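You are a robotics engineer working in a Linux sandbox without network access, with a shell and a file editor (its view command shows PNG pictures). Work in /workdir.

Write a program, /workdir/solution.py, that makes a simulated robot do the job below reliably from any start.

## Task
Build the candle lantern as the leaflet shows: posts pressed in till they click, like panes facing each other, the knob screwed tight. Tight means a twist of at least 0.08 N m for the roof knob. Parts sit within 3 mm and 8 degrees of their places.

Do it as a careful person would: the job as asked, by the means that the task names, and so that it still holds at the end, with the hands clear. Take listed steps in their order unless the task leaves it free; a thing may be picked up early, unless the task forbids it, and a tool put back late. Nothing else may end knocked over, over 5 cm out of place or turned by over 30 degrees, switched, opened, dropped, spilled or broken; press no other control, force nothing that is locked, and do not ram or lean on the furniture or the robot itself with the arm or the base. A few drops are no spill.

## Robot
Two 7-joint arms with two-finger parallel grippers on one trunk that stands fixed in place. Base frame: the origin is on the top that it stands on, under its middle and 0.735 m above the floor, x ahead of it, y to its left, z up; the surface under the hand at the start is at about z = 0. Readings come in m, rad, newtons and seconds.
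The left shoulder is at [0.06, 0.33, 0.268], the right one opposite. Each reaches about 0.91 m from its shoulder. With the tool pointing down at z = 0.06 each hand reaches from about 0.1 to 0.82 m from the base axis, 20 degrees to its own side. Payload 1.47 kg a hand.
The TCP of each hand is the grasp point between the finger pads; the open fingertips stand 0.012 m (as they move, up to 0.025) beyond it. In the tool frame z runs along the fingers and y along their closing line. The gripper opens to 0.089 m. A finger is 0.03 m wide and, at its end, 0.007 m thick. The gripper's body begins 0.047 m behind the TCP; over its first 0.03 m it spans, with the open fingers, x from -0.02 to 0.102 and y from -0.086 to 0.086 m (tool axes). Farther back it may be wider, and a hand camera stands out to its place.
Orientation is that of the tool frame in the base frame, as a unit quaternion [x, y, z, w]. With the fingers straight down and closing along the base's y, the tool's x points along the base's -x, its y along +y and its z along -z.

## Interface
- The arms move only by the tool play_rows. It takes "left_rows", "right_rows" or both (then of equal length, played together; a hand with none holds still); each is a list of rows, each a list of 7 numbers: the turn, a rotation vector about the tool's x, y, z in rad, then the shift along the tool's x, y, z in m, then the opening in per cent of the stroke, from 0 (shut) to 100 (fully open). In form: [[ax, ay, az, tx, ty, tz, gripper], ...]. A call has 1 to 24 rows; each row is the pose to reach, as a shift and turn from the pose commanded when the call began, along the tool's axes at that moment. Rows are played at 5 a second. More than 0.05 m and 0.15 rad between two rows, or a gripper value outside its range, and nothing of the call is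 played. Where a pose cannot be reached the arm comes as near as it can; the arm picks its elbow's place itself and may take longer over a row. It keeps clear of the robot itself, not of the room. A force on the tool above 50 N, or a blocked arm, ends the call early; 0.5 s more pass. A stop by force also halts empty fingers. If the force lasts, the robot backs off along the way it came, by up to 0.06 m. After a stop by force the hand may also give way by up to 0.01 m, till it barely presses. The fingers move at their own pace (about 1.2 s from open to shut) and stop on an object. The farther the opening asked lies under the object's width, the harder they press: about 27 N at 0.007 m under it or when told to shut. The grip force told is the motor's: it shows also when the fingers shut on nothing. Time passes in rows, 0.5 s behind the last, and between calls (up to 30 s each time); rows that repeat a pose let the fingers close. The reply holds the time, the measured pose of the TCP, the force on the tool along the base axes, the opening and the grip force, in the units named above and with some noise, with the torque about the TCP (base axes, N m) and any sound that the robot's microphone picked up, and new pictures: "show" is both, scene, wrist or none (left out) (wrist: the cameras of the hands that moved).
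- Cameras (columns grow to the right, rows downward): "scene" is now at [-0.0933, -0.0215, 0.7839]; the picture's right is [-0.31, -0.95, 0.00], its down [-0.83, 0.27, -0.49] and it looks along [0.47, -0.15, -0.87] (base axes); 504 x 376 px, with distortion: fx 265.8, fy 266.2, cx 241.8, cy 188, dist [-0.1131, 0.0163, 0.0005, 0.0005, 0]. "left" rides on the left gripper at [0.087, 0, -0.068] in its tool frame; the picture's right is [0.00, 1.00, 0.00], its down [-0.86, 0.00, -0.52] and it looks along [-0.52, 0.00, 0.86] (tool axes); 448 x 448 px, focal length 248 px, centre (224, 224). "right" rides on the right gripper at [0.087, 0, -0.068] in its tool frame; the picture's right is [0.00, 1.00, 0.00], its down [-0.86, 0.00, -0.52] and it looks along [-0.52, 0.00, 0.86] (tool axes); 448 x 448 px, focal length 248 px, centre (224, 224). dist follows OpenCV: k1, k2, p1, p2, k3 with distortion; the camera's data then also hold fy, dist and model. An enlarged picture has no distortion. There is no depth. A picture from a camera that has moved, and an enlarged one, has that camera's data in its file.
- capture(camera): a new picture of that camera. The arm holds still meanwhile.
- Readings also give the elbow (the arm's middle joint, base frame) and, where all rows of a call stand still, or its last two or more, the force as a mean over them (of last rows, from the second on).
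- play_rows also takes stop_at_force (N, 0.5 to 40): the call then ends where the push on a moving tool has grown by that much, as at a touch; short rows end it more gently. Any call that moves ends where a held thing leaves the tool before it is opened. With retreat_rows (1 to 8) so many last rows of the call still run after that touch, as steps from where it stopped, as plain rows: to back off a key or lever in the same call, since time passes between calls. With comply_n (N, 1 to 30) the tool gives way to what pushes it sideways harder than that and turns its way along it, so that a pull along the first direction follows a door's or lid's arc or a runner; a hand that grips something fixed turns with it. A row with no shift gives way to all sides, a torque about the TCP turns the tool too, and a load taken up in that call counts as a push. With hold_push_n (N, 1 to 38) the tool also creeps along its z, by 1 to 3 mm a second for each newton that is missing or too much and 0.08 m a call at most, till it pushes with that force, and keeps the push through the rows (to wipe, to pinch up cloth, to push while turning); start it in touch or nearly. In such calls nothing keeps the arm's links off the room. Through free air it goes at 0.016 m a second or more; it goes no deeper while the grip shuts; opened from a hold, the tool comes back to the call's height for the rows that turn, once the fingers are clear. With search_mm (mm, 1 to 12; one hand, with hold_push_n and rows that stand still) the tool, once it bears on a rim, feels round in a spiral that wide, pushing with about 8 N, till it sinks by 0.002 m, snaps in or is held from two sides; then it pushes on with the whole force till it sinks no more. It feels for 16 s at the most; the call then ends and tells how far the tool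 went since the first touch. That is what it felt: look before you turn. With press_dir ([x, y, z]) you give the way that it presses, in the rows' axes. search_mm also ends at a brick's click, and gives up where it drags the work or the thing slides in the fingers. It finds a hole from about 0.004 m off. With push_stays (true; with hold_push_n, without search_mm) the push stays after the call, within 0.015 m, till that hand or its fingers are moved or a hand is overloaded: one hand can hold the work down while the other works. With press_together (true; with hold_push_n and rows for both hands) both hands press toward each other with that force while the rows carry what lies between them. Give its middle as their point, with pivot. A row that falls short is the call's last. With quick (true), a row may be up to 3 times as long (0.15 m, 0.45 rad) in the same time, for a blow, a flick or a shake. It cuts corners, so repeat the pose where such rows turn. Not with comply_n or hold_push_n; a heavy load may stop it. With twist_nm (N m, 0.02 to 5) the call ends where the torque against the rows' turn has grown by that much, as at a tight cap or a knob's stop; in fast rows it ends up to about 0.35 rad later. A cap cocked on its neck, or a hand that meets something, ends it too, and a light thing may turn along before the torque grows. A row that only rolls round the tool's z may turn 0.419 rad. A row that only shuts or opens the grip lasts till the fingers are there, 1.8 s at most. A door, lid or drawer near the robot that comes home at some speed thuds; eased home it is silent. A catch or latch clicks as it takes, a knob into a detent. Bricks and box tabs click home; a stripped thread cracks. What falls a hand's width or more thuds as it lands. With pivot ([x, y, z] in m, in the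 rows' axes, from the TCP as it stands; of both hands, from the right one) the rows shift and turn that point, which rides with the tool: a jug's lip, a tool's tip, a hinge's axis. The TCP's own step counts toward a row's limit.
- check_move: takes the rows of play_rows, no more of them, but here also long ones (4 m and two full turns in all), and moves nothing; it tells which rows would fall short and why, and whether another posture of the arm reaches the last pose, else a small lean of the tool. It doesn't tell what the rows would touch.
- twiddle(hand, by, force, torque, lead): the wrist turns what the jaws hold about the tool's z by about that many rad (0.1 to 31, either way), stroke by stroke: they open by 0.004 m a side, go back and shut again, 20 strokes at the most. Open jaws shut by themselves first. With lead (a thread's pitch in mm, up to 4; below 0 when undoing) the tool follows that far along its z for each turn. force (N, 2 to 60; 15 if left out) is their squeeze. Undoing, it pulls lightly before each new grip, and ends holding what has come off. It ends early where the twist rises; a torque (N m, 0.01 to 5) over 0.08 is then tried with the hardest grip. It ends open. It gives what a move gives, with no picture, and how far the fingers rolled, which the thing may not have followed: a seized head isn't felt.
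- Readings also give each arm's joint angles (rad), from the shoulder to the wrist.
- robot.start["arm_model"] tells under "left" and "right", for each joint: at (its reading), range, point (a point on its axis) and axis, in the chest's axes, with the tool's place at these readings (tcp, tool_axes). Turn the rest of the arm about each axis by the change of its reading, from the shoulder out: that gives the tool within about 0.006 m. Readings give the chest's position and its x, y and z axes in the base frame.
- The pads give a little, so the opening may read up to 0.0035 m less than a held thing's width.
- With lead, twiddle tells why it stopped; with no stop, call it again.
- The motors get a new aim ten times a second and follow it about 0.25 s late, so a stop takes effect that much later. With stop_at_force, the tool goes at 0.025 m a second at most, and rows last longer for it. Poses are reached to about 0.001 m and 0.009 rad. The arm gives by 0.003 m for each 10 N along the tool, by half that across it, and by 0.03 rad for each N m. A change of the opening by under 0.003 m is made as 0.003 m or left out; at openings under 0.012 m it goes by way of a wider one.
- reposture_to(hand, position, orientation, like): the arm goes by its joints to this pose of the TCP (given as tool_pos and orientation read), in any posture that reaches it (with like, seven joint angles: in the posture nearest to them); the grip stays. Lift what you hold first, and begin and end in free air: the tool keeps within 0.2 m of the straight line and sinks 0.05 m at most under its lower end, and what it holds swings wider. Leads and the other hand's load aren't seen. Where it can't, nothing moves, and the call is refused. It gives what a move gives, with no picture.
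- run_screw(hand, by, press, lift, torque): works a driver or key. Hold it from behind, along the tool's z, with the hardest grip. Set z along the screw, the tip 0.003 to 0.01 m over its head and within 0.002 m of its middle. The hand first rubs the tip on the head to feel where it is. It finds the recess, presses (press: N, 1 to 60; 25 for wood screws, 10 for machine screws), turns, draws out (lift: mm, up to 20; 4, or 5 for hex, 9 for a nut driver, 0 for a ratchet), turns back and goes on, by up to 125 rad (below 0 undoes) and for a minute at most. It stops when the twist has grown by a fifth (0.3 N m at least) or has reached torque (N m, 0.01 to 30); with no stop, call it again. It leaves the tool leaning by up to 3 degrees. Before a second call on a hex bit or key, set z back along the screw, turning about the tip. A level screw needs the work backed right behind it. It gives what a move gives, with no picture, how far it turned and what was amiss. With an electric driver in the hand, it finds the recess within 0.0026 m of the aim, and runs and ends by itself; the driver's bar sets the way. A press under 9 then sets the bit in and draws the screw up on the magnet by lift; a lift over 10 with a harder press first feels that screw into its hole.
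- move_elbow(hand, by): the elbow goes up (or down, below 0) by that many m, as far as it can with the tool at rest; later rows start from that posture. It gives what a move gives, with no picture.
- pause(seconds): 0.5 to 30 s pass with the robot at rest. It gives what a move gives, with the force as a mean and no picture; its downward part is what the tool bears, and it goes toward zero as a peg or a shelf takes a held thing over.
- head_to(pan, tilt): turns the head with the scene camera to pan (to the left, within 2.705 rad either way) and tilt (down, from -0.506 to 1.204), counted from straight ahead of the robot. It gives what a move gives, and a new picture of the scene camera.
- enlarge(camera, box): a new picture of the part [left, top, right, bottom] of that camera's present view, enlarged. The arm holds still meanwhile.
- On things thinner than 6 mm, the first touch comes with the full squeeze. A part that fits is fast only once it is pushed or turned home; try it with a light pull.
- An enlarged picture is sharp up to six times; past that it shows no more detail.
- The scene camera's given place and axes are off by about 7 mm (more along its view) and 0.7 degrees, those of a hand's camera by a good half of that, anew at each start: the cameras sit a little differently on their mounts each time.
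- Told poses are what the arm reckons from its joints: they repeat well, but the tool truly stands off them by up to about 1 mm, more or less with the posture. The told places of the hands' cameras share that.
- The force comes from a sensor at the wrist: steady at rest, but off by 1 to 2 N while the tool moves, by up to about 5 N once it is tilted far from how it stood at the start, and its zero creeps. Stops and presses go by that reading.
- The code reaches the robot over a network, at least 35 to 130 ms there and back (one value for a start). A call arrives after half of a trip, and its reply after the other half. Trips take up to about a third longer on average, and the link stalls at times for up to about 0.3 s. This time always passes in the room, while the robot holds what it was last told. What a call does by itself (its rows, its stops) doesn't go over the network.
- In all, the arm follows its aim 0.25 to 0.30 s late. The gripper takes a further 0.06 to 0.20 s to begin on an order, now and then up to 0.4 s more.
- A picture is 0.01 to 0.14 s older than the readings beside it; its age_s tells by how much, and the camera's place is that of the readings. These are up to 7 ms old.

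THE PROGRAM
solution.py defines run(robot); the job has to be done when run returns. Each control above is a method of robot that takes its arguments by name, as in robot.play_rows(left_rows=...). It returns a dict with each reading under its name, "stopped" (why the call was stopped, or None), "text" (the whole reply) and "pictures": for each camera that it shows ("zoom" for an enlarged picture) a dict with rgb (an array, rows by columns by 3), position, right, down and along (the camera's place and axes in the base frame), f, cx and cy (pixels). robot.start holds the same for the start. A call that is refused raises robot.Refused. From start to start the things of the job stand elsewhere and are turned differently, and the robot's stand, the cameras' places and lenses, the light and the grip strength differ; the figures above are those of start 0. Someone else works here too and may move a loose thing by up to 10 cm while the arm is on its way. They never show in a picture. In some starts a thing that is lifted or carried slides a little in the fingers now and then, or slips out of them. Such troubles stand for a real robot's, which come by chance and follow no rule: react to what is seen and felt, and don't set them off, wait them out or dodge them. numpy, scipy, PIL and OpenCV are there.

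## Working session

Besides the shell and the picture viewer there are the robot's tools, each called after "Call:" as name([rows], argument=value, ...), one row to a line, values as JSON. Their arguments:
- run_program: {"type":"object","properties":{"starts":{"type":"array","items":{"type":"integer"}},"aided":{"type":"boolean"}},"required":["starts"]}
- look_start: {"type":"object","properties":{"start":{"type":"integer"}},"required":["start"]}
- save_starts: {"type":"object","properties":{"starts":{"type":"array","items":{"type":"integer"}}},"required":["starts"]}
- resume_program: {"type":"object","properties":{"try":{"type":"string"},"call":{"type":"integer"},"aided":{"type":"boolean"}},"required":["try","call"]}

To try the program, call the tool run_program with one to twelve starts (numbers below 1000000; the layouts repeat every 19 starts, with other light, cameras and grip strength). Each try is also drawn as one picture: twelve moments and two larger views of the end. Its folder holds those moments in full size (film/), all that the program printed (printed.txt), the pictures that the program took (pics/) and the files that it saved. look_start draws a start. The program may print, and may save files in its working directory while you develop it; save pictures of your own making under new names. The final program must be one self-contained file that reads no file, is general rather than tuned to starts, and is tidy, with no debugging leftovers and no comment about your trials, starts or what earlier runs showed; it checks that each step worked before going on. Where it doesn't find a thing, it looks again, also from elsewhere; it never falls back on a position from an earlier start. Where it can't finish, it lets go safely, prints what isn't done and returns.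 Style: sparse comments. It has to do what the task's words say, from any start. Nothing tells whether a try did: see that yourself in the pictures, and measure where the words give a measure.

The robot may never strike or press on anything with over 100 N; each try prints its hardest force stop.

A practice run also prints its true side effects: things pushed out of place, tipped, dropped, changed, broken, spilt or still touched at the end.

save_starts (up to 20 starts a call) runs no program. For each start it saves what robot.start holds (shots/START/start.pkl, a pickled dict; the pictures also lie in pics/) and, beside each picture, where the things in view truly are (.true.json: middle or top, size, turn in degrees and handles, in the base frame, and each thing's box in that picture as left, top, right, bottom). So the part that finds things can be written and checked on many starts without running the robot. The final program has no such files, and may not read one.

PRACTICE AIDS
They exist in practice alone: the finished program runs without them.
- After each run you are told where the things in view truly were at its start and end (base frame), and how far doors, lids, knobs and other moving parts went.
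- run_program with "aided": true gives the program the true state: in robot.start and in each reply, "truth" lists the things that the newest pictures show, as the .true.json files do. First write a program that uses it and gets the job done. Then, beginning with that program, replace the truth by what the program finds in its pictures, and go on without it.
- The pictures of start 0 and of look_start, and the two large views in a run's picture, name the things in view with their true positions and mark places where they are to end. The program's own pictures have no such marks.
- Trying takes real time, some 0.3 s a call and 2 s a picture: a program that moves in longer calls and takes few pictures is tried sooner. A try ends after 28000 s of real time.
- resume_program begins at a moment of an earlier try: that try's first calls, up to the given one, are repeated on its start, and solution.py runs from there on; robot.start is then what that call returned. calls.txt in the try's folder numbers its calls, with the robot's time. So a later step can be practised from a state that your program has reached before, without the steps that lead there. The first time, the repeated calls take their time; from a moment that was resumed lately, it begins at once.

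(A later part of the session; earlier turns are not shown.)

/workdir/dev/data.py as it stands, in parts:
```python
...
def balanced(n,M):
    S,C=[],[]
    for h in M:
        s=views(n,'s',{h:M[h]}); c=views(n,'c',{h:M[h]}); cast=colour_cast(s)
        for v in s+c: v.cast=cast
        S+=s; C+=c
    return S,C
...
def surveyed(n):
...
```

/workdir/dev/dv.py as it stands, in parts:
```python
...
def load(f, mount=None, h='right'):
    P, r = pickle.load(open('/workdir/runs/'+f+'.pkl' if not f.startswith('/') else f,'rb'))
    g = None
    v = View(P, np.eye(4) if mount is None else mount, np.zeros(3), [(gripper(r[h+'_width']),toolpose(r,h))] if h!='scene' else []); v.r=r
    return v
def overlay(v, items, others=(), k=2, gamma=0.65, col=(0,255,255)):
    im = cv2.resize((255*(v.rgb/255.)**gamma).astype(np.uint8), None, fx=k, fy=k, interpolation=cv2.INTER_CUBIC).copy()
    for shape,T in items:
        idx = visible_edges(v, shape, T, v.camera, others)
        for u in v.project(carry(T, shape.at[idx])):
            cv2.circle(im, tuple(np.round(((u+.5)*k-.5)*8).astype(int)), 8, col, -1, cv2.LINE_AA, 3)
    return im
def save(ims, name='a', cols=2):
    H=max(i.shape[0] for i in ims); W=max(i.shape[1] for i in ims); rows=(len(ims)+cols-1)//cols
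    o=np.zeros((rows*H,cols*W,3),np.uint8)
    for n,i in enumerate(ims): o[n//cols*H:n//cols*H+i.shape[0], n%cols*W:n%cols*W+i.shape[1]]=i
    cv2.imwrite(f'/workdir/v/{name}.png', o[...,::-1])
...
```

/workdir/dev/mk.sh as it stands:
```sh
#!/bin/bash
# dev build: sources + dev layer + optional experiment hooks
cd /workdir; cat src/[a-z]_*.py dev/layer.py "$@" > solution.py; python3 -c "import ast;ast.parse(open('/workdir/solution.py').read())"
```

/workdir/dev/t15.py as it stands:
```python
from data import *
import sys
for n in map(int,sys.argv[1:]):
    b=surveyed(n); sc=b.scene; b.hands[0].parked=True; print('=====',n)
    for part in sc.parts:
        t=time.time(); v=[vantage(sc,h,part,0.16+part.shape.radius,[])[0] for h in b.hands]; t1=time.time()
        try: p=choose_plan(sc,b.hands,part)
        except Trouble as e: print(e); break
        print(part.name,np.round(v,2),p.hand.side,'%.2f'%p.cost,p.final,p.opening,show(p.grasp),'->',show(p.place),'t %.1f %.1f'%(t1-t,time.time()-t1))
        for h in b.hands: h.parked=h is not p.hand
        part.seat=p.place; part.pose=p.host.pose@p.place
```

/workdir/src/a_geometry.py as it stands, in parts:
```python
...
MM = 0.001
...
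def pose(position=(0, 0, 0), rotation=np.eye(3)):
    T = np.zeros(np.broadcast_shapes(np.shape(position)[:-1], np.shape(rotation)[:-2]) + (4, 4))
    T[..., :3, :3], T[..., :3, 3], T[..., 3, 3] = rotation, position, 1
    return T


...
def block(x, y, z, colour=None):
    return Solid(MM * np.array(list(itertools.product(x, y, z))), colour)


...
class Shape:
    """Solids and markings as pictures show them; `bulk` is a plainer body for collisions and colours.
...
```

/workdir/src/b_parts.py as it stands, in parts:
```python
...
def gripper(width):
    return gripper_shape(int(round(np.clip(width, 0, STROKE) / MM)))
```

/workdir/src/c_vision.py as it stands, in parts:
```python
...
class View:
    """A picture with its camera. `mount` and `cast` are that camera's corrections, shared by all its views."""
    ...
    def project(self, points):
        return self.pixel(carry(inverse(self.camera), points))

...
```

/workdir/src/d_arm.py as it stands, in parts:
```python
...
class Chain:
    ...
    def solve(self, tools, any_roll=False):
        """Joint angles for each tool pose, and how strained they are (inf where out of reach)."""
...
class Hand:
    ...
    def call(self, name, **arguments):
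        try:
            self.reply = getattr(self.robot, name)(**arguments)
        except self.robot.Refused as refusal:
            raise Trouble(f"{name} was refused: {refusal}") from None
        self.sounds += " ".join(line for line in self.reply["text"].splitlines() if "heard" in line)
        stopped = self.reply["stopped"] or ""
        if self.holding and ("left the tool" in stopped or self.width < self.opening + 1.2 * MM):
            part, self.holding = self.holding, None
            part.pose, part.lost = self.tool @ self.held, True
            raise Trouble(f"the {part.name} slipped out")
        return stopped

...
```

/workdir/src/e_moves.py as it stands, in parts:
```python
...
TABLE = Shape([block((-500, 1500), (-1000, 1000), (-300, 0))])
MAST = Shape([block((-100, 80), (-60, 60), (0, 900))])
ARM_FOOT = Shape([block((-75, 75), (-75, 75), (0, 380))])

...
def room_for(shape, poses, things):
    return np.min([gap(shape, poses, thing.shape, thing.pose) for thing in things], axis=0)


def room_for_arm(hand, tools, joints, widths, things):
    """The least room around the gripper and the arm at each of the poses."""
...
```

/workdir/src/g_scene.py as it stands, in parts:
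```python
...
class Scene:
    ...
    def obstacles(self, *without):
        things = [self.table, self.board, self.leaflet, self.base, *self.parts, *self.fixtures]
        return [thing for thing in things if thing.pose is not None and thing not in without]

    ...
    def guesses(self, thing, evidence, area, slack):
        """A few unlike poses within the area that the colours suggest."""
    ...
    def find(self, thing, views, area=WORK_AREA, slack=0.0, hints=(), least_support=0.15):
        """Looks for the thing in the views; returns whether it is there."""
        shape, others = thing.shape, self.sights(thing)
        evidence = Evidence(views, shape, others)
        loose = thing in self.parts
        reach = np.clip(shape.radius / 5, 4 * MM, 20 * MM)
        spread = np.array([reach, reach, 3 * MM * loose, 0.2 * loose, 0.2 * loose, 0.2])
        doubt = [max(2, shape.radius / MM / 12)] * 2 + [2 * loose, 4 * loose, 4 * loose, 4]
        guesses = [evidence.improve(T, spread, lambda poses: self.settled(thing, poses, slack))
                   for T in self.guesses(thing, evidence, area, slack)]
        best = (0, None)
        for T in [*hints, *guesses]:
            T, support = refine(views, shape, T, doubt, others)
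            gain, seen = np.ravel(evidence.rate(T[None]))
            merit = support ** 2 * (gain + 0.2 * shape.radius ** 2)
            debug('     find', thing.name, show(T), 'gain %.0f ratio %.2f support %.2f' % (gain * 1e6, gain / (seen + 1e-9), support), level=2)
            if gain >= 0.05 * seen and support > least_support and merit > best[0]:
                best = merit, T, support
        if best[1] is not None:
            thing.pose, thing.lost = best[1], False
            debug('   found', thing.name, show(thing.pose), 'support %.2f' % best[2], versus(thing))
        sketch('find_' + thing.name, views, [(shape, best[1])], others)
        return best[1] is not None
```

```bash
cd /workdir && python3 - <<'E'
s=open('src/g_scene.py').read()
s=s.replace('''        spread = np.array([reach, reach, 3 * MM * loose, 0.2 * loose, 0.2 * loose, 0.2])
''','''        spreads = [(reach, reach, 0, 0, 0, 0.2)] + [(reach, reach, 3 * MM, 0.2, 0.2, 0.2)] * loose
''')
s=s.replace('''                   for T in self.guesses(thing, evidence, area, slack)]''','''                   for T in self.guesses(thing, evidence, area, slack) for spread in spreads]''')
open('src/g_scene.py','w').write(s)
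E
cd dev; rm sv13.pkl; cat > t16.py <<'E'
from data import *
import sys
b=surveyed(13); sc=b.scene
def why(part,tools,widths):
  for h in b.hands:
    j,s=h.chain.solve(tools); print(h.side,'strain',s.round(2)); print(j.round(2)[:4])
    for th in sc.obstacles(part):
        r=room_for_arm(h,tools,j,widths,[th])
        if r.min()<0.015: print('   ',th.name,(r*1000).round(0),'grip only',(room_for(gripper(widths[-1]),tools,[th])*1000).round(0))
p=min(sc.posts,key=lambda p:p.pose[0,3]); why(p,p.pose@p.kind.upright.tools,[.018,.038])
p=sc.roof; why(p,p.pose@p.kind.upright.tools[::3],[.028,.048])
E
python3 t16.py | sed -e 's/  */ /g'
```

```text
 found board p [459.99 -20.1 -0. ] rv [0. 0. 0.09] support 0.61 
 found leaflet p [803.47 246.65 0. ] rv [-0. -0. 0.78] support 0.62 
 found roof p [199.96 -80.75 9.06] rv [ 0.24 -0.14 -0.11] support 0.55 
 found base p [460.25 -30.2 9. ] rv [-0. -0. 0.12] support 0.51 
 found post p [279.68 54.89 10.01] rv [0.32 0.22 1.72] support 0.36 
 found post p [219.09 54.89 10.43] rv [ 0.11 0.69 -2.65] support 0.38 
 found post p [339.39 54.8 9.65] rv [0.29 0.15 2.68] support 0.28 
 found post p [159.18 54.16 9.76] rv [ 0.19 0.18 -3.83] support 0.29 
 found orange pane p [620.7 -90.41 9.61] rv [ 1.67 -0.04 -0.3 ] support 0.47 
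 found orange pane p [735.68 38.95 10.27] rv [ 1.2 -0.11 0.1 ] support 0.46 
 found white pane p [621.19 36.26 11.6 ] rv [-0.73 -0.9 0.1 ] support 0.43 
 found white pane p [736.59 -90.06 8.82] rv [ 1.73 -0.63 -0.24] support 0.39 
 found candle p [287.31 134.11 7.64] rv [-25.67 0.94 9.12] support 0.48 
 found knob p [569.67 227.31 8.56] rv [ 72.13 -17.4 -7.24] support 0.33 
left strain [0.21 0.21 0.21 0.86]
[[ 1.23 -0.33 0. 2.84 0. 0.64 -1.99]
 [ 1.23 -0.33 0. 2.84 0. 0.64 -0.41]
 [ 1.23 -0.33 0. 2.84 0. 0.64 1.16]
 [ 1.23 -0.33 0. 2.84 0. 0.64 2.73]]
 post [40. 40. 14. 40.] grip only [40. 40. 14. 40.]
 post [29. -0. 14. -0.] grip only [29. -0. 14. -0.]
 mast [-20. 10. 9. 9.] grip only [-20. 16. 18. 16.]
 arm [-11. -11. -11. -11.] grip only [40. 40. 40. 40.]
right strain [ 0. inf 0. 0.]
[[ 1.32 0.01 0. 2.5 0.01 0.63 -1.76]
 [ 1.32 0.01 0. 2.5 0.01 0.63 2.95]
 [ 1.32 0.01 0. 2.5 0.01 0.63 1.38]
 [ 1.32 0.01 0. 2.5 0.01 0.63 -0.19]]
 post [40. 40. 14. 40.] grip only [40. 40. 14. 40.]
 post [29. -0. 14. -0.] grip only [29. -0. 14. -0.]
 mast [-20. -8. -8. -8.] grip only [-20. 16. 18. 16.]
left strain [0. 0. 0. 0. 0. 0. inf 0.47]
[[ 1.24 0.17 0. 2.37 -0.01 0.6 -1.89]
 [ 1.24 0.17 0. 2.37 -0.01 0.6 -1.11]
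 [ 1.24 0.17 0. 2.37 -0.01 0.6 -0.32]
 [ 1.24 0.17 0. 2.37 -0.01 0.6 0.46]]
 post [40. 40. 40. 40. 40. 35. 14. 40.] grip only [40. 40. 40. 40. 40. 35. 14. 40.]
 post [40. 40. 40. 40. 40. 40. 13. 34.] grip only [40. 40. 40. 40. 40. 40. 13. 34.]
 mast [7. 7. 7. 7. 7. 7. 7. 7.] grip only [ 8. 40. 40. 40. 40. 40. 40. 26.]
right strain [0.35 inf 0.67 0.35 0.35 0.35 0.35 0.35]
[[ 1.06 -0.29 0. 2.9 -0. 0.53 -2.08]
 [ 1.06 -0.29 0. 2.9 -0. 0.53 -2.87]
 [ 1.06 -0.29 0. 2.9 -0. 0.53 2.63]
 [ 1.06 -0.29 0. 2.9 -0. 0.53 1.85]]
 post [40. 40. 40. 40. 40. 35. 14. 40.] grip only [40. 40. 40. 40. 40. 35. 14. 40.]
 post [40. 40. 40. 40. 40. 40. 13. 34.] grip only [40. 40. 40. 40. 40. 40. 13. 34.]
 mast [ 8. 33. 33. 33. 33. 33. 33. 26.] grip only [ 8. 40. 40. 40. 40. 40. 40. 26.]
 arm [-24. -24. -24. -24. -24. -24. -24. -24.] grip only [40. 40. 40. 40. 40. 40. 40. 40.]
```

```bash
cd /workdir/dev; cat > t17.py <<'E'
from data import *
cal=pickle.load(open('cal2.pkl','rb'))
ims=[]
M=Shape([block((-45,45),(-45,45),(0,400)),block((-45,80),(-45,45),(0,150))],spacing=6*MM)
for n in (13,7):
    S,C=balanced(n,cal[n])
    for i in (0,3):
        im=overlay(S[i],[(M,pose())],k=3,gamma=0.45); u=S[i].project(np.array([0.02,0,0.06]))*3
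        x=int(np.clip(u[0]-300,0,1344-600)); ims.append(im[0:450,x:x+600])
save(ims)
E
python3 t17.py
```

```text
(no output)
```

View /workdir/v/a.png

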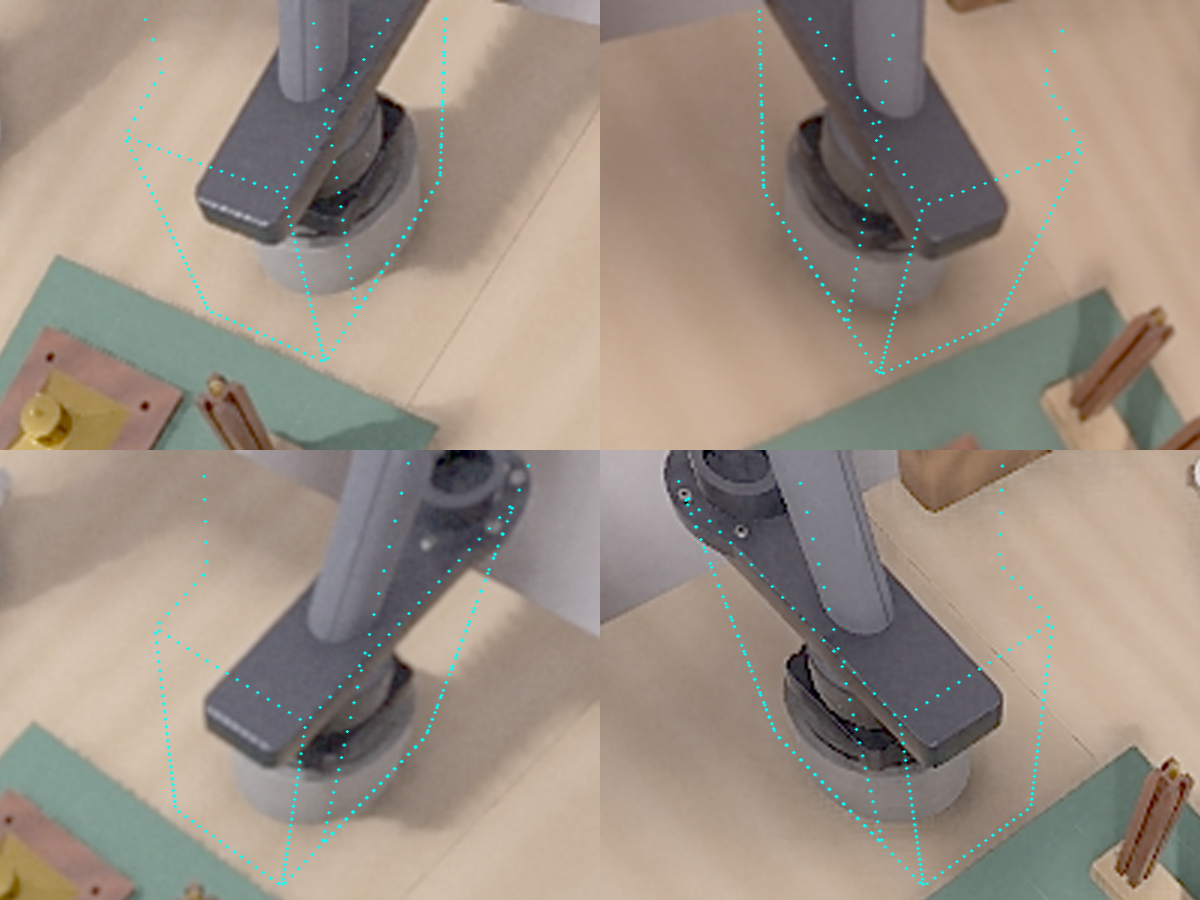

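```bash
cd /workdir && python3 - <<'E'
s=open('src/e_moves.py').read()
s=s.replace("MAST = Shape([block((-100, 80), (-60, 60), (0, 900))])","MAST = Shape([block((-100, 82), (-48, 48), (0, 120)), block((-100, 40), (-22, 22), (0, 900))])")
s=s.replace("(-75, 75), (0, 380))","(-75, 75), (0, 230))")
open('src/e_moves.py','w').write(s)
E
cd dev; python3 t15.py 13 0 7 8 11 15 18 1 17 | grep -v found | sed -e 's/  */ /g' | awk '/=====/ || /False/ || /no hand/ {print; next} {for(i=1;i<=NF;i++) if($i=="left"||$i=="right") printf "%s:%s:%s ", $1,$i,$(i+1); if($1=="knob") print ""}'
```

```text
===== 13
candle:right:1.85 post:right:-0.07 post:right:0.04 post:right:0.05 post:right:0.11 orange:right:0.49 orange:right:1.84 white:right:0.38 white:right:1.04 roof:right:0.60 no hand can get at the knob
===== 0
candle:right:1.66 post:right:0.07 post:right:0.12 post:right:0.13 post:right:0.13 orange:right:0.58 orange:left:3.81 white:left:0.66 white:right:2.79 roof:right:0.44 knob:right:0.67 
===== 7
candle:right:1.84 post:right:0.01 post:right:0.11 post:right:0.13 post:right:0.15 orange:right:0.56 orange:right:1.81 white:right:0.57 white:right:0.79 roof:right:0.65 knob:right:1.09 
===== 8
candle [2.02 0.72] right 4.62 False 0.057999999999999996 p [13.64 -3.65 30.63] rv [ -19.03 -144.56 -5.89] -> p [445.84 94.81 9. ] rv [ 0. 0. -45.] t 0.2 1.3
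post:right:0.02 post:right:0.12 post:right:0.13 post:right:0.15 orange:right:0.56 orange:right:1.85 white:right:0.57 white:right:1.09 roof:right:0.68 knob:right:1.24 
===== 11
candle:right:1.40 post:right:-0.03 post:right:0.05 post:right:0.07 post:right:0.12 orange:right:0.50 orange:right:1.86 white:right:0.44 white:right:0.78 roof:right:0.62 knob [1.14 0.69] right 4.27 False 0.048 p [-4.27 15.94 36.02] rv [ 84.9 110.64 -35.9 ] -> p [475.17 97.43 9. ] rv [ 0. 0. 45.] t 0.2 3.1
===== 15
candle:right:1.52 post:right:0.02 post:right:0.12 post:right:0.21 post:right:0.17 orange:right:0.55 orange:right:1.85 white:right:0.56 white:right:1.09 roof:right:0.67 knob:right:0.68 
===== 18
candle:right:1.52 post:right:0.02 post:right:0.10 post:right:0.12 post:right:0.14 orange:right:0.55 orange:right:1.83 white:right:0.59 white:right:0.83 roof:right:0.32 knob:right:0.71 
===== 1
candle:right:3.90 post:right:-0.02 post:right:0.01 post:right:0.10 post:right:0.11 orange:right:0.50 orange:right:1.75 white:right:0.37 white:right:0.76 roof:right:0.63 knob:right:1.07 
===== 17
candle:left:2.61 post:left:-0.04 post:left:0.02 post:left:-0.04 post:left:0.24 orange:left:0.82 orange:left:1.52 white:left:0.57 white:right:1.73 roof:right:0.65 knob:right:1.07 
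```

```bash
cd /workdir && dev/mk.sh
```

```text
(no output)
```

Call:
run_program(starts=[1], aided=true)

```text
start 1: the program crashed; ended at 14 s after 8 calls; force stops 0; side effects: none; picture: runs/013_start1/film.png
truly, at the start (base frame, m): red candle middle [0.207, 0.115, 0.018], turned -81.0 degrees; orange lantern pane middle [0.62, -0.092, 0.059], turned 0.0 degrees; orange lantern pane middle [0.735, 0.038, 0.059], turned 0.0 degrees; white lantern pane middle [0.735, -0.092, 0.059], turned 0.0 degrees; white lantern pane middle [0.62, 0.038, 0.059], turned 0.0 degrees; lantern roof middle [0.2, -0.08, 0.035], turned 0.0 degrees; lantern post middle [0.16, 0.055, 0.071], turned 0.0 degrees; lantern post middle [0.22, 0.055, 0.071], turned 0.0 degrees; lantern post middle [0.28, 0.055, 0.071], turned 0.0 degrees; lantern post middle [0.34, 0.055, 0.071], turned 0.0 degrees; roof knob middle [0.359, 0.186, 0.016], turned -4.0 degrees; lantern base middle [0.46, -0.03, 0.022], turned 0.0 degrees; green work board middle [0.46, -0.02, 0.014], turned 0.0 degrees; lantern leaflet middle [0.751, 0.265, 0.133], turned 1.0 degrees
truly, at the end (base frame, m): red candle middle [0.207, 0.115, 0.018], turned -81.0 degrees; orange lantern pane middle [0.62, -0.092, 0.059], turned 0.0 degrees; white lantern pane middle [0.735, -0.092, 0.059], turned 0.0 degrees; lantern roof middle [0.2, -0.08, 0.035], turned 0.0 degrees; lantern post middle [0.16, 0.055, 0.071], turned 0.0 degrees; lantern post middle [0.22, 0.055, 0.071], turned 0.0 degrees; lantern post middle [0.28, 0.055, 0.071], turned 0.0 degrees; lantern post middle [0.34, 0.055, 0.071], turned 0.0 degrees; roof knob middle [0.359, 0.186, 0.016], turned -4.0 degrees; lantern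 base middle [0.46, -0.03, 0.022], turned 0.0 degrees; green work board middle [0.46, -0.02, 0.014], turned 0.0 degrees
Traceback (most recent call last):
  File "solution.py", line 1456, in run
    builder.build()
    ~~~~~~~~~~~~~^^
  File "solution.py", line 1441, in build
    self.survey()
    ~~~~~~~~~~~^^
  File "solution.py", line 1185, in survey
    views += self.overview(height)
             ~~~~~~~~~~~~~^^^^^^^^
  File "solution.py", line 1171, in overview
    own = [self.picture_from(hand, hand.aimed((x, side * y, height), (tx, side * ty, 0), compass(side * a)))
           ~~~~~~~~~~~~~~~~~^^^^^^^^^^^^^^^^^^^^^^^^^^^^^^^^^^^^^^^^^^^^^^^^^^^^^^^^^^^^^^^^^^^^^^^^^^^^^^^^
  File "solution.py", line 1163, in picture_from
    return hand.look(points, margin)
           ~~~~~~~~~^^^^^^^^^^^^^^^^
  File "solution.py", line 695, in look
    return View(picture, self.mount, self.cast, [(gripper(self.width), self.tool)])
                                                          ^^^^^^^^^^
  File "solution.py", line 635, in width
    return float(self.reading("width"))
                 ~~~~~~~~~~~~^^^^^^^^^
  File "solution.py", line 619, in reading
    return np.array(self.reply[f"{self.side}_{name}"], float)
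                    ~~~~~~~~~~^^^^^^^^^^^^^^^^^^^^^^^
KeyError: 'left_width'
```

```bash
cd /workdir && python3 - <<'E'
s=open('src/d_arm.py').read()
s=s.replace("self.reply = getattr(self.robot, name)(**arguments)","self.reply = {**self.reply, \"stopped\": None, **getattr(self.robot, name)(**arguments)}")
open('src/d_arm.py','w').write(s)
E
dev/mk.sh; wc -l src/*
```

```text
  226 src/a_geometry.py
   86 src/b_parts.py
  234 src/c_vision.py
  157 src/d_arm.py
  107 src/e_moves.py
   61 src/f_kinds.py
  137 src/g_scene.py
  121 src/h_plans.py
  335 src/i_job.py
 1464 total
```

Call:
run_program(starts=[1], aided=true)

```text
start 1: the program ran to its end; ended at 839 s after 411 calls; force stops 0; side effects: none; picture: runs/014_start1/film.png
truly, at the start (base frame, m): red candle middle [0.207, 0.115, 0.018], turned -81.0 degrees; orange lantern pane middle [0.62, -0.092, 0.059], turned 0.0 degrees; orange lantern pane middle [0.735, 0.038, 0.059], turned 0.0 degrees; white lantern pane middle [0.735, -0.092, 0.059], turned 0.0 degrees; white lantern pane middle [0.62, 0.038, 0.059], turned 0.0 degrees; lantern roof middle [0.2, -0.08, 0.035], turned 0.0 degrees; lantern post middle [0.16, 0.055, 0.071], turned 0.0 degrees; lantern post middle [0.22, 0.055, 0.071], turned 0.0 degrees; lantern post middle [0.28, 0.055, 0.071], turned 0.0 degrees; lantern post middle [0.34, 0.055, 0.071], turned 0.0 degrees; roof knob middle [0.359, 0.186, 0.016], turned -4.0 degrees; lantern base middle [0.46, -0.03, 0.022], turned 0.0 degrees; green work board middle [0.46, -0.02, 0.014], turned 0.0 degrees; lantern leaflet middle [0.751, 0.265, 0.133], turned 1.0 degrees
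truly, at the end (base frame, m): red candle middle [0.459, -0.03, 0.038], turned -76.0 degrees; orange lantern pane middle [0.46, -0.071, 0.079], turned 0.0 degrees; white lantern pane middle [0.417, -0.03, 0.079], turned -90.0 degrees; white lantern pane middle [0.501, -0.029, 0.079], turned -90.0 degrees; lantern roof middle [0.46, -0.03, 0.155], turned 1.0 degrees; lantern post middle [0.501, -0.072, 0.077], turned 0.0 degrees; lantern post middle [0.417, -0.072, 0.077], turned -1.0 degrees; lantern post middle [0.418, 0.012, 0.077], turned 0.0 degrees; lantern post middle [0.502, 0.012, 0.077], turned -1.0 degrees; roof knob middle [0.46, -0.03, 0.187], turned -30.0 degrees
The lantern is built.
```

View /workdir/runs/014_start1/film.png

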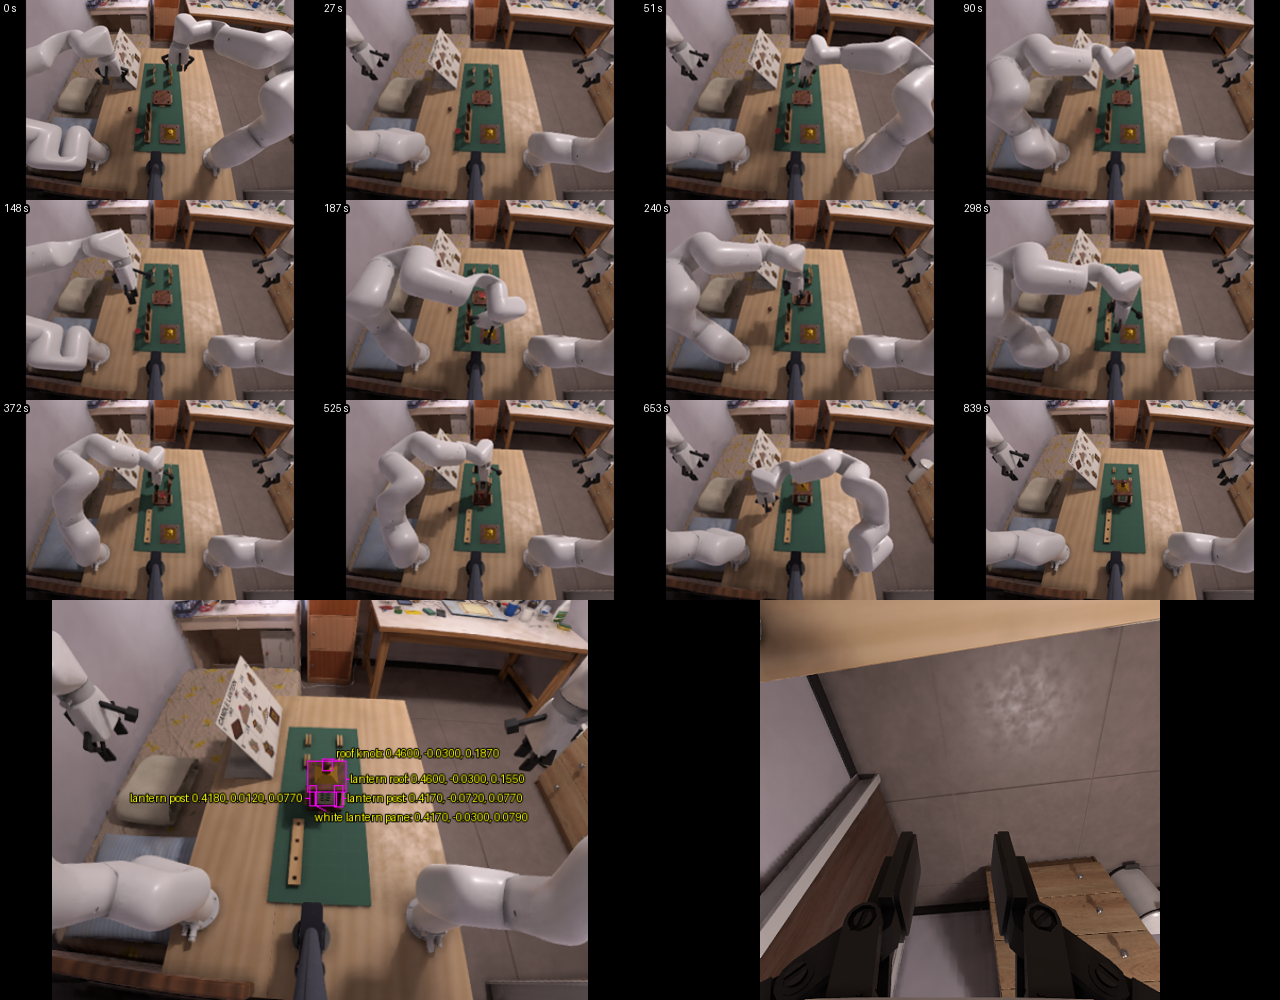

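```bash
cd /workdir; grep -v "     find\|sketch\|   plans\|     down\|     press\|     ease" runs/014_start1/log.txt | sed -e 's/  */ /g' | cut -c1-170
```

```text
 40 33 found board p [459.5 -20.6 -0. ] rv [-0. 0. 0.1] support 0.58 
 40 33 found leaflet p [752.2 265.7 0. ] rv [-0. -0. 1.2] support 0.51 
 40 34 found roof p [198.9 -81.6 9.3] rv [ 0.9 0.6 -0. ] support 0.39 TRUE off [-0.8 -1.9 0.3] tilt 0
 40 34 found base p [461.6 -30.4 9. ] rv [-0. -0. 0.1] support 0.32 TRUE off [ 1.6 -0.4 -3. ] tilt 0
 64 55 calibrated right p [459.9 -29.5 8.9] rv [-0. -0. 0.2] p [ 2.7 -1.7 0.7] rv [ 0. -0. -0.1] 0.57
 98 83 calibrated left p [460.2 -29.9 8.6] rv [-0. -0. 0.1] p [-0.1 -2.1 -2. ] rv [-0.1 0.3 0.1] 0.52
 98 84 found board p [460. -17.8 -0. ] rv [0. 0. 0.1] support 0.51 
 98 84 found leaflet p [750.7 267.5 0. ] rv [-0. -0. 1.2] support 0.49 
 98 85 found roof p [199.9 -79. 9.8] rv [0.7 0.1 0. ] support 0.52 TRUE off [-0.1 0.6 0.8] tilt 0
 98 91 found post p [218.2 56.3 10.4] rv [ 0.2 1.5 -5.1] support 0.28 TRUE off [-0.2 1. -0.6] tilt 0
 98 95 found post p [278.6 56.3 10.4] rv [0.5 0.7 1.5] support 0.27 TRUE off [-0.6 0.8 -0.6] tilt 0
 98 100 found post p [160. 53.1 10.5] rv [ -0.3 -0.9 -19.9] support 0.24 TRUE off [-0.9 -1.4 -0.5] tilt 0
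 98 104 found post p [338.6 58.6 9.7] rv [ 1. -1.2 18. ] support 0.20 TRUE off [-2.5 2.4 -1.4] tilt 0
 98 105 found orange pane p [619.8 -89. 8.8] rv [ 1.4 -0.1 -0.6] support 0.43 TRUE off [-0.3 1.8 -0.8] tilt 2
 98 105 found orange pane p [733.5 41.1 12.5] rv [1.8 0.3 0. ] support 0.47 TRUE off [-1.2 1.6 3. ] tilt 2
 98 107 found white pane p [620.2 42. 12.4] rv [ 2.2 -0.8 -0.9] support 0.42 TRUE off [-0.5 2.1 2.9] tilt 2
 98 109 found white pane p [735.7 -89.3 8.6] rv [ 1.2 -0.8 0.5] support 0.33 TRUE off [-0. 1.7 -0.9] tilt 2
 98 109 found candle p [206.4 115.1 10.3] rv [-0.9 -1.6 -4.6] support 0.48 TRUE off [-0.8 0.2 0.3] tilt 0
 98 111 found knob p [358.1 190.3 0.8] rv [ 8.7 0.3 -18.2] support 0.46 TRUE off [-1.2 2. 0.1] tilt 0
 98 111 PART candle
 144 144 found candle p [207. 115.3 10. ] rv [ 0.1 0.3 -5.1] support 0.59 TRUE off [0. 0.3 0. ] tilt 0
 144 144 seat candle off 292.4 turned 0.3
 144 144 plan candle left cost 4.51 final p [-0. -0. 31.] rv [-127.3 127.3 0. ] -> p [ 0. 0. 20.] rv [0. 0. 0.]
 155 152 confirm candle moved 1.1 support 0.74 p [207.1 114.4 10.6] rv [ 0.2 0.1 -5. ]
 160 156 at grasp [-0.1 -0.15 0.07 -0. 0.22 0.06] [ 0.7 -0.1 0.2 0.01 0.11 0. ]
 161 158 gripped 0.0381 17.2 [ 0.8 0.1 0.7 -0.01 0.13 0. ]
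 169 169 in hand candle [ 0.2 -0.3 -0.02 -0.08 0.12 0.01] support 0.60
 169 169 guide [ 0.08 -0.19 0.2 0. 0. 0.05] support 0.63 p [460.3 -30.1 8.8] rv [0. 0. 0.2]
 175 177 lowered [-0.55 -0.71 1.64 0.21 0.08 -0.01] [-0.2 0.3 0.9 0. 0. -0.01] 
 178 180 confirm candle moved 2.4 support 0.69 p [459.7 -30.5 31. ] rv [ 0.3 -0. 0.2]
 178 180 seat candle off 2.3 turned 0.3
 178 180 PART post
 187 189 found post p [219.9 55.5 10.7] rv [0.1 0. 0.2] support 0.65 TRUE off [-0.1 0.4 -0.3] tilt 0
 187 189 plan post left cost 0.07 final p [-0. 0. 75.] rv [ 0. 180. 0.] -> p [-42. -42. 8.] rv [0. 0. 0.]
 197 197 confirm post moved 0.9 support 0.57 p [220.6 55.2 10.3] rv [ 0.2 -0.2 0. ]
 204 202 at grasp [ 0.68 0.16 -0.03 -0.27 0.27 -0.42] [ 1.1 0.1 0.1 -0.02 0.17 0. ]
 205 205 gripped 0.018 27.8 [0.9 0. 0.4 0. 0.16 0. ]
 214 219 in hand post [-0.73 -0.03 -0.23 -0.14 0.84 0.11] support 0.53
 214 219 guide [-0.43 0.13 0.06 0. -0. -0.06] support 0.54 p [459.8 -29.9 8.8] rv [0. 0. 0.1]
 221 230 lowered [ 0.39 -0.34 1.31 0.26 -0.07 -0.21] [-0.3 0. 0.9 -0.01 -0.02 0. ] 
 226 245 snapped [ 0.1 1.2 18.8 0. 0.1 0. ] heard: snap
 234 261 confirm post moved 0.8 support 0.62 p [418. -71.6 16.2] rv [ 0.2 0.1 -0.4]
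 234 261 seat post off 0.7 turned 0.5
 234 261 PART post
 247 273 found post p [280.1 55.4 10.9] rv [ 0.1 -0. -0.7] support 0.57 TRUE off [ 0.1 0.3 -0.1] tilt 0
 247 274 plan post left cost -0.03 final p [ 0. -0. 75.] rv [-180. 0. 0.] -> p [-42. 42. 8.] rv [0. 0. 0.]
 253 279 confirm post moved 0.8 support 0.58 p [279.8 55.5 10.3] rv [ 0.1 0.1 -0.3]
 260 285 at grasp [ 0.56 -0.3 -0.04 -0.06 0.29 -0.22] [ 1.2 0.1 0.1 -0.03 0.21 0.01]
 261 288 gripped 0.018 27.7 [ 1.2 0.1 0.3 -0.05 0.21 0.01]
 268 302 in hand post [-0.71 -0.24 0.17 -0.09 0.8 -0. ] support 0.55
 268 302 guide [ 0.23 0.26 -0.43 0. -0. -0.2 ] support 0.59 p [460.1 -29.7 8.4] rv [ 0. 0. -0.1]
 275 312 lowered [-0.01 -0.45 0.84 -0.09 0.35 -0.01] [-0.1 0. 1.4 0.04 0.05 0.01] 
 280 324 snapped [-3.4 1.9 18. 0.1 -0.3 0. ] heard: snap
 287 338 confirm post moved 0.6 support 0.64 p [417.6 12.4 16.4] rv [ 0.1 0.1 -0.5]
 287 338 seat post off 0.5 turned 0.4
 287 338 PART post
 298 349 found post p [160. 55.3 10.6] rv [ 0.1 -0. 0.6] support 0.60 TRUE off [-0. 0.2 -0.4] tilt 0
 298 349 plan post left cost 0.13 final p [-0. -0. 75.] rv [-127.3 127.3 0. ] -> p [ 42. -42. 8.] rv [0. 0. 0.]
 303 353 confirm post moved 0.4 support 0.62 p [160.1 55.5 10.4] rv [0.1 0. 0.3]
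 308 357 at grasp [-0.06 0.18 -0.23 0.01 0.29 0.23] [ 1.2 0.1 0.1 -0.02 0.21 0. ]
 311 361 gripped 0.018 28.4 [ 0.9 0.1 0.3 -0.01 0.2 0. ]
 320 375 in hand post [ 0.05 -0.16 -0.54 -0.28 0.57 -0.1 ] support 0.54
 320 375 guide [-0.52 0.28 0.12 0. 0. 0.19] support 0.49 p [459.5 -29.4 8.5] rv [0. 0. 0.1]
 326 386 lowered [0.11 0.29 1.61 0. 0.03 0.01] [-0.3 -0.3 0.9 0.04 -0.02 0. ] 
 330 396 snapped [ 0.1 -0.4 15.5 0.1 0.1 -0. ] heard: snap
 338 412 confirm post moved 0.6 support 0.64 p [502. -71.4 16.5] rv [ 0.1 0.1 -0.1]
 338 412 seat post off 0.5 turned 0.2
 338 412 PART post
 348 421 found post p [340.2 55.1 10.8] rv [ 0.2 0. -0.2] support 0.56 TRUE off [ 0.2 -0. -0.2] tilt 0
 348 422 plan post left cost -0.05 final p [-0. -0. 75.] rv [-127.3 127.3 0. ] -> p [42. 42. 8.] rv [0. 0. 0.]
 354 426 confirm post moved 0.4 support 0.63 p [340.2 55.3 10.6] rv [0.2 0.1 0.2]
 360 431 at grasp [-0.14 -0.71 -0.82 0.03 0.23 0.01] [ 1.2 0.2 0.1 -0.03 0.21 0.01]
 362 434 gripped 0.018 27.9 [ 1.1 0.2 0.2 -0.03 0.22 0.01]
 369 446 in hand post [ 0.6 -0.21 0.11 -0.16 0.12 0.04] support 0.55
 369 446 guide [ 0.32 -0.7 0.37 0. -0. -0.2 ] support 0.56 p [459.9 -30.1 8.9] rv [ 0. 0. -0.1]
 376 456 lowered [-0.1 -0.09 1.59 -0.04 -0.08 -0.25] [0.1 0. 0.8 0.01 0.04 0. ] 
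 380 464 snapped [-1.5 1.8 14.3 -0. 0.1 -0. ] heard: snap
 387 476 confirm post moved 0.8 support 0.65 p [502.1 12.6 16.6] rv [ 0.2 0.1 -0.3]
 387 476 seat post off 0.6 turned 0.3
 387 476 PART orange pane
 401 486 found orange pane p [620.1 -90.2 7.8] rv [ 2.2 -0. 0.4] support 0.61 TRUE off [ 0.1 -0. -1.7] tilt 2
 401 486 seat orange pane off 162.9 turned 2.2
 401 487 plan orange pane left cost 0.63 final p [-1.8 0. 96.9] rv [179.5 -0. 13.5] -> p [ -0. -42. 20.] rv [ 0. 0. -0.]
 406 491 confirm orange pane moved 0.8 support 0.87 p [619.8 -89.9 8.2] rv [ 2.1 -0. 0.1]
 410 495 at grasp [-0.53 0.27 -0.13 0.06 -0.11 -0.2 ] [1.4 0. 0.4 0.01 0.24 0.02]
 411 496 gripped 0.0027 25.7 [1.4 0.1 0.4 0. 0.23 0.01]
 418 507 in hand orange pane [ 0.22 -0.28 -0.74 0.13 -0.13 -0.26] support 0.80
 418 507 guide [ 0. 0.46 -0.05 0. 0. 0.09] support 0.43 p [459.9 -29.6 8.8] rv [ 0. 0. -0.]
 430 524 lowered [ 0.18 -0.01 0.35 0.34 0.01 0.09] [ 0.1 -0.1 0.9 -0.03 0.03 0.01] 
 432 529 confirm orange pane moved 0.8 support 0.81 p [459.9 -71.2 29.4] rv [-0.1 -0. 0.1]
 432 529 seat orange pane off 0.7 turned 0.1
 432 529 PART orange pane
 446 540 found orange pane p [735.2 40.4 8.8] rv [2.4 0. 0.3] support 0.68 TRUE off [ 0.2 0.3 -0.7] tilt 2
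 446 540 seat orange pane off 277.3 turned 2.5
 446 540 plan orange pane left cost 1.40 final p [-1.8 0. 96.9] rv [179.5 -0. 13.5] -> p [ 0. 42. 20.] rv [ 0. 0. -0.]
 453 545 confirm orange pane moved 0.5 support 0.81 p [734.9 40.3 8.6] rv [ 2.3 0. -0. ]
 458 549 at grasp [-0.72 -0.52 0.82 0.09 0.27 0.29] [1.2 0.1 0.3 0. 0.22 0.01]
 459 551 gripped 0.0027 24.6 [ 1.3 0.1 0. -0.01 0.21 0.01]
 469 566 in hand orange pane [-0.22 -0.29 -1.63 0.08 -0.33 -0.34] support 0.79
 469 567 guide [ 0.07 0.16 -0.04 -0. 0. 0.05] support 0.45 p [459.9 -29.5 8.8] rv [0. 0. 0.]
 480 586 lowered [ 0.18 0.16 0.62 0.04 -0.03 0.09] [ 0.1 0.4 1. -0.05 0.06 -0.01] 
 483 590 confirm orange pane moved 1.4 support 0.82 p [459.5 12.7 29.7] rv [-0.3 -0.2 0. ]
 483 590 seat orange pane off 1.1 turned 0.3
 483 590 PART white pane
 497 602 found white pane p [620.5 40. 8.6] rv [ 2.1 -0. 0.2] support 0.74 TRUE off [ 0.4 0.2 -0.9] tilt 2
 497 602 seat white pane off 138.0 turned 89.8
 497 602 plan white pane left cost 0.31 final p [ 0. -0. 97.] rv [-180. 0. 0.] -> p [42. 0. 20.] rv [ -0. -0. -90.]
 504 608 confirm white pane moved 0.4 support 0.73 p [620.4 40.3 8.8] rv [ 2.3 -0.1 0. ]
 507 611 at grasp [ 0.63 0.32 -0.73 -0.01 0.01 0.24] [ 1.1 -0.1 0. 0.01 0.21 0.01]
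 509 613 gripped 0.0027 25.0 [ 1. -0.1 0.1 0.01 0.2 0.01]
 516 626 in hand white pane [ 1.16 -0.23 -1.89 -0.05 -0.37 -0.23] support 0.82
 516 626 guide [-0.18 -0.71 -0.09 0. 0. -0.05] support 0.45 p [459.8 -30.2 8.7] rv [ 0. 0. -0.]
 527 645 lowered [-0.02 -0.32 2.59 0.05 0.05 -0.15] [-0.2 -1.2 1. 0.05 0.01 0.02] 
 530 649 confirm white pane moved 2.0 support 0.69 p [501.7 -30. 30.6] rv [ -0. -0.1 -90.2]
 530 649 seat white pane off 1.9 turned 0.2
 530 649 PART white pane
 557 671 found white pane p [734.9 -89.3 9.3] rv [2. 0.1 0. ] support 0.61 TRUE off [-0. 0.9 -0.3] tilt 2
 557 671 seat white pane off 323.6 turned 90.0
 557 672 plan white pane right cost 0.81 final p [-1.8 0. 96.9] rv [179.5 -0. 13.5] -> p [-42. 0. 20.] rv [ -0. -0. -90.]
 563 677 confirm white pane moved 0.9 support 0.67 p [734.7 -89.3 9.6] rv [ 2.4 -0. 0.2]
 568 681 at grasp [ 0.68 0.14 0.46 -0.12 -0.26 0.26] [-0.1 -0.2 -0.6 0. -0.01 0.01]
 569 682 gripped 0.0027 24.6 [ 0. -0.3 -0.7 -0.03 -0.01 0. ]
 577 697 in hand white pane [ 0.7 -0.4 -0.78 -0.11 0.18 -0.26] support 0.67
 577 697 guide [-0.06 1.09 0.2 -0. 0. 0.06] support 0.42 p [459.7 -29.1 8.9] rv [0. 0. 0.]
 589 716 lowered [-0.07 -0.41 0.89 -0.1 0.21 0.03] [-0.2 -0.5 1. 0.11 -0.02 0.01] 
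 591 719 confirm white pane moved 0.5 support 0.78 p [417.5 -29.2 29.2] rv [ -0.2 0.1 -89.8]
 591 720 seat white pane off 0.3 turned 0.3
 591 720 PART roof
 603 730 found roof p [199.7 -79.4 9.1] rv [0.2 0. 0.2] support 0.60 TRUE off [-0.3 0.5 0.1] tilt 0
 603 730 seat roof off 290.6 turned 0.2
 603 731 plan roof right cost 0.57 final p [ 0. 0. 53.] rv [166.3 68.9 -0. ] -> p [ 0. 0. 120.] rv [0. 0. 0.]
 609 735 confirm roof moved 0.8 support 0.70 p [200. -79.4 9.7] rv [ 0.2 -0.2 0.2]
 612 738 at grasp [ 0.38 -0.27 0.05 -0.16 -0.12 0.3 ] [ 0.1 -0.1 -0.3 0.01 0.01 -0.01]
 615 741 gripped 0.0275 21.6 [-0.2 -0.6 0.4 -0.07 -0.09 -0.06]
 621 750 in hand roof [-0.75 -0.43 -0.34 0.21 0.4 -0.18] support 0.66
 621 750 guide [-0.39 0.14 0.25 0. -0. -0.14] support 0.37 p [459.3 -29. 9.2] rv [ 0. 0. -0.1]
 628 760 lowered [ 0.64 0.35 1.28 -0.15 0.37 -0.21] [-0.2 0. 0.3 0.01 -0.01 0.01] 
 631 764 confirm roof moved 1.5 support 0.62 p [460.2 -28.3 129.6] rv [ 0.3 -0.2 -0.1]
 631 764 seat roof off 1.1 turned 0.4
 631 764 PART knob
 647 778 found knob p [358.9 186. -0.2] rv [-0.8 -0.4 59.4] support 0.39 TRUE off [-0.3 0.2 -0.7] tilt 0
 647 779 plan knob right cost 0.57 final p [-0. 0. 36.] rv [ 68.9 166.3 -0. ] -> p [ 0. 0. 42.] rv [ 0. 0. 30.]
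 652 783 confirm knob moved 0.8 support 0.61 p [359.3 186.3 0.2] rv [-0.2 -0.2 59.4]
 657 786 at grasp [-0.33 -0.07 -0.31 -0.17 -0.07 -0.05] [-0.1 0.1 -0.6 -0.03 0.01 0. ]
 659 788 gripped 0.0281 19.3 [-0.4 0.1 -0.2 -0.06 -0.05 -0.01]
 666 797 in hand knob [-0.37 -0.05 0.93 -0.22 0.97 -0.02] support 0.59
 666 797 guide [ 1.09 0.13 0.45 0. -0. 0.1 ] support 0.64 p [460.4 -28.8 129.6] rv [0. 0. 0.]
 671 804 lowered [ 0.15 -0.02 5.55 0.03 0.24 -0.27] [ 0. -0.3 0.8 0.03 0.02 0. ] 
 713 866 twiddled [ 0.459 -0.029 0.214] ['fingers rolled: 12.008', 'strokes: 5']
 764 934 twiddled [ 0.458 -0.03 0.213] ['fingers rolled: 12.008', 'strokes: 6']
 806 988 twiddled [ 0.458 -0.029 0.216] ['fingers rolled: 12.008', 'strokes: 5']
 830 1019 twiddled [ 0.459 -0.03 0.216] ['fingers rolled: 1.553', 'strokes: 3', 'stopped: the twist at the wrist rose to the torque asked for']
 833 1021 confirm knob moved 1.2 support 0.59 p [459.3 -28.9 172. ] rv [ 0.3 -0.2 30.1]
 833 1021 seat knob off 1.2 turned 0.4
```

```bash
cd /workdir/dev && cat >> dv.py <<'E'
def kload(pattern):
    f=sorted(glob.glob('/workdir/runs/'+pattern+'*.pkl'))[0]; d=pickle.load(open(f,'rb')); V=[]
    for v in d['views']:
        T=v['told']; V.append(View(dict(rgb=v['rgb'],position=T[:3,3],right=T[:3,0],down=T[:3,1],along=T[:3,2],f=v['f'],cx=v['centre'][0]+.5,cy=v['centre'][1]+.5),v['mount'],v['cast'],[(gripper(v['width']),v['tool'])]))
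    return V,d
E
ls ../runs/014_start1/*.jpg | xargs -n1 basename | tr '\n' ' '; cat > t18.py <<'E'
from dv import *
ims=[]
for k in ('001','003','021','023','031'):
    ims.append(cv2.imread(glob.glob('/workdir/runs/014_start1/k%s*.jpg'%k)[0])[...,::-1])
E
python3 - <<'E'
import cv2,glob,numpy as np
fs=sorted(glob.glob('/workdir/runs/014_start1/k*.jpg'))
pick=[f for f in fs if 'hand_candle' in f or 'hand_roof' in f or 'hand_knob' in f]+[f for f in fs if 'hand_post' in f][-1:]+[f for f in fs if 'hand_white' in f][:1]+[f for f in fs if 'confirm_white' in f][:2]
ims=np.hstack([cv2.imread(f) for f in pick]); n=ims.shape[1]//448
cv2.imwrite('/workdir/v/a.png',np.vstack([ims[:,i*1344:(i+1)*1344] for i in range(3)]))
E
```

```text
k001_find_candle.jpg k002_confirm_candle.jpg k003_hand_candle.jpg k004_confirm_candle.jpg k005_find_post.jpg k006_confirm_post.jpg k007_hand_post.jpg k008_confirm_post.jpg k009_find_post.jpg k010_confirm_post.jpg k011_hand_post.jpg k012_confirm_post.jpg k013_find_post.jpg k014_confirm_post.jpg k015_hand_post.jpg k016_confirm_post.jpg k017_find_post.jpg k018_confirm_post.jpg k019_hand_post.jpg k020_confirm_post.jpg k021_find_orange_pane.jpg k022_confirm_orange_pane.jpg k023_hand_orange_pane.jpg k024_confirm_orange_pane.jpg k025_find_orange_pane.jpg k026_confirm_orange_pane.jpg k027_hand_orange_pane.jpg k028_confirm_orange_pane.jpg k029_find_white_pane.jpg k030_confirm_white_pane.jpg k031_hand_white_pane.jpg k032_confirm_white_pane.jpg k033_find_white_pane.jpg k034_confirm_white_pane.jpg k035_hand_white_pane.jpg k036_confirm_white_pane.jpg k037_find_roof.jpg k038_confirm_roof.jpg k039_hand_roof.jpg k040_confirm_roof.jpg k041_find_knob.jpg k042_confirm_knob.jpg k043_hand_knob.jpg k044_confirm_knob.jpg 
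```

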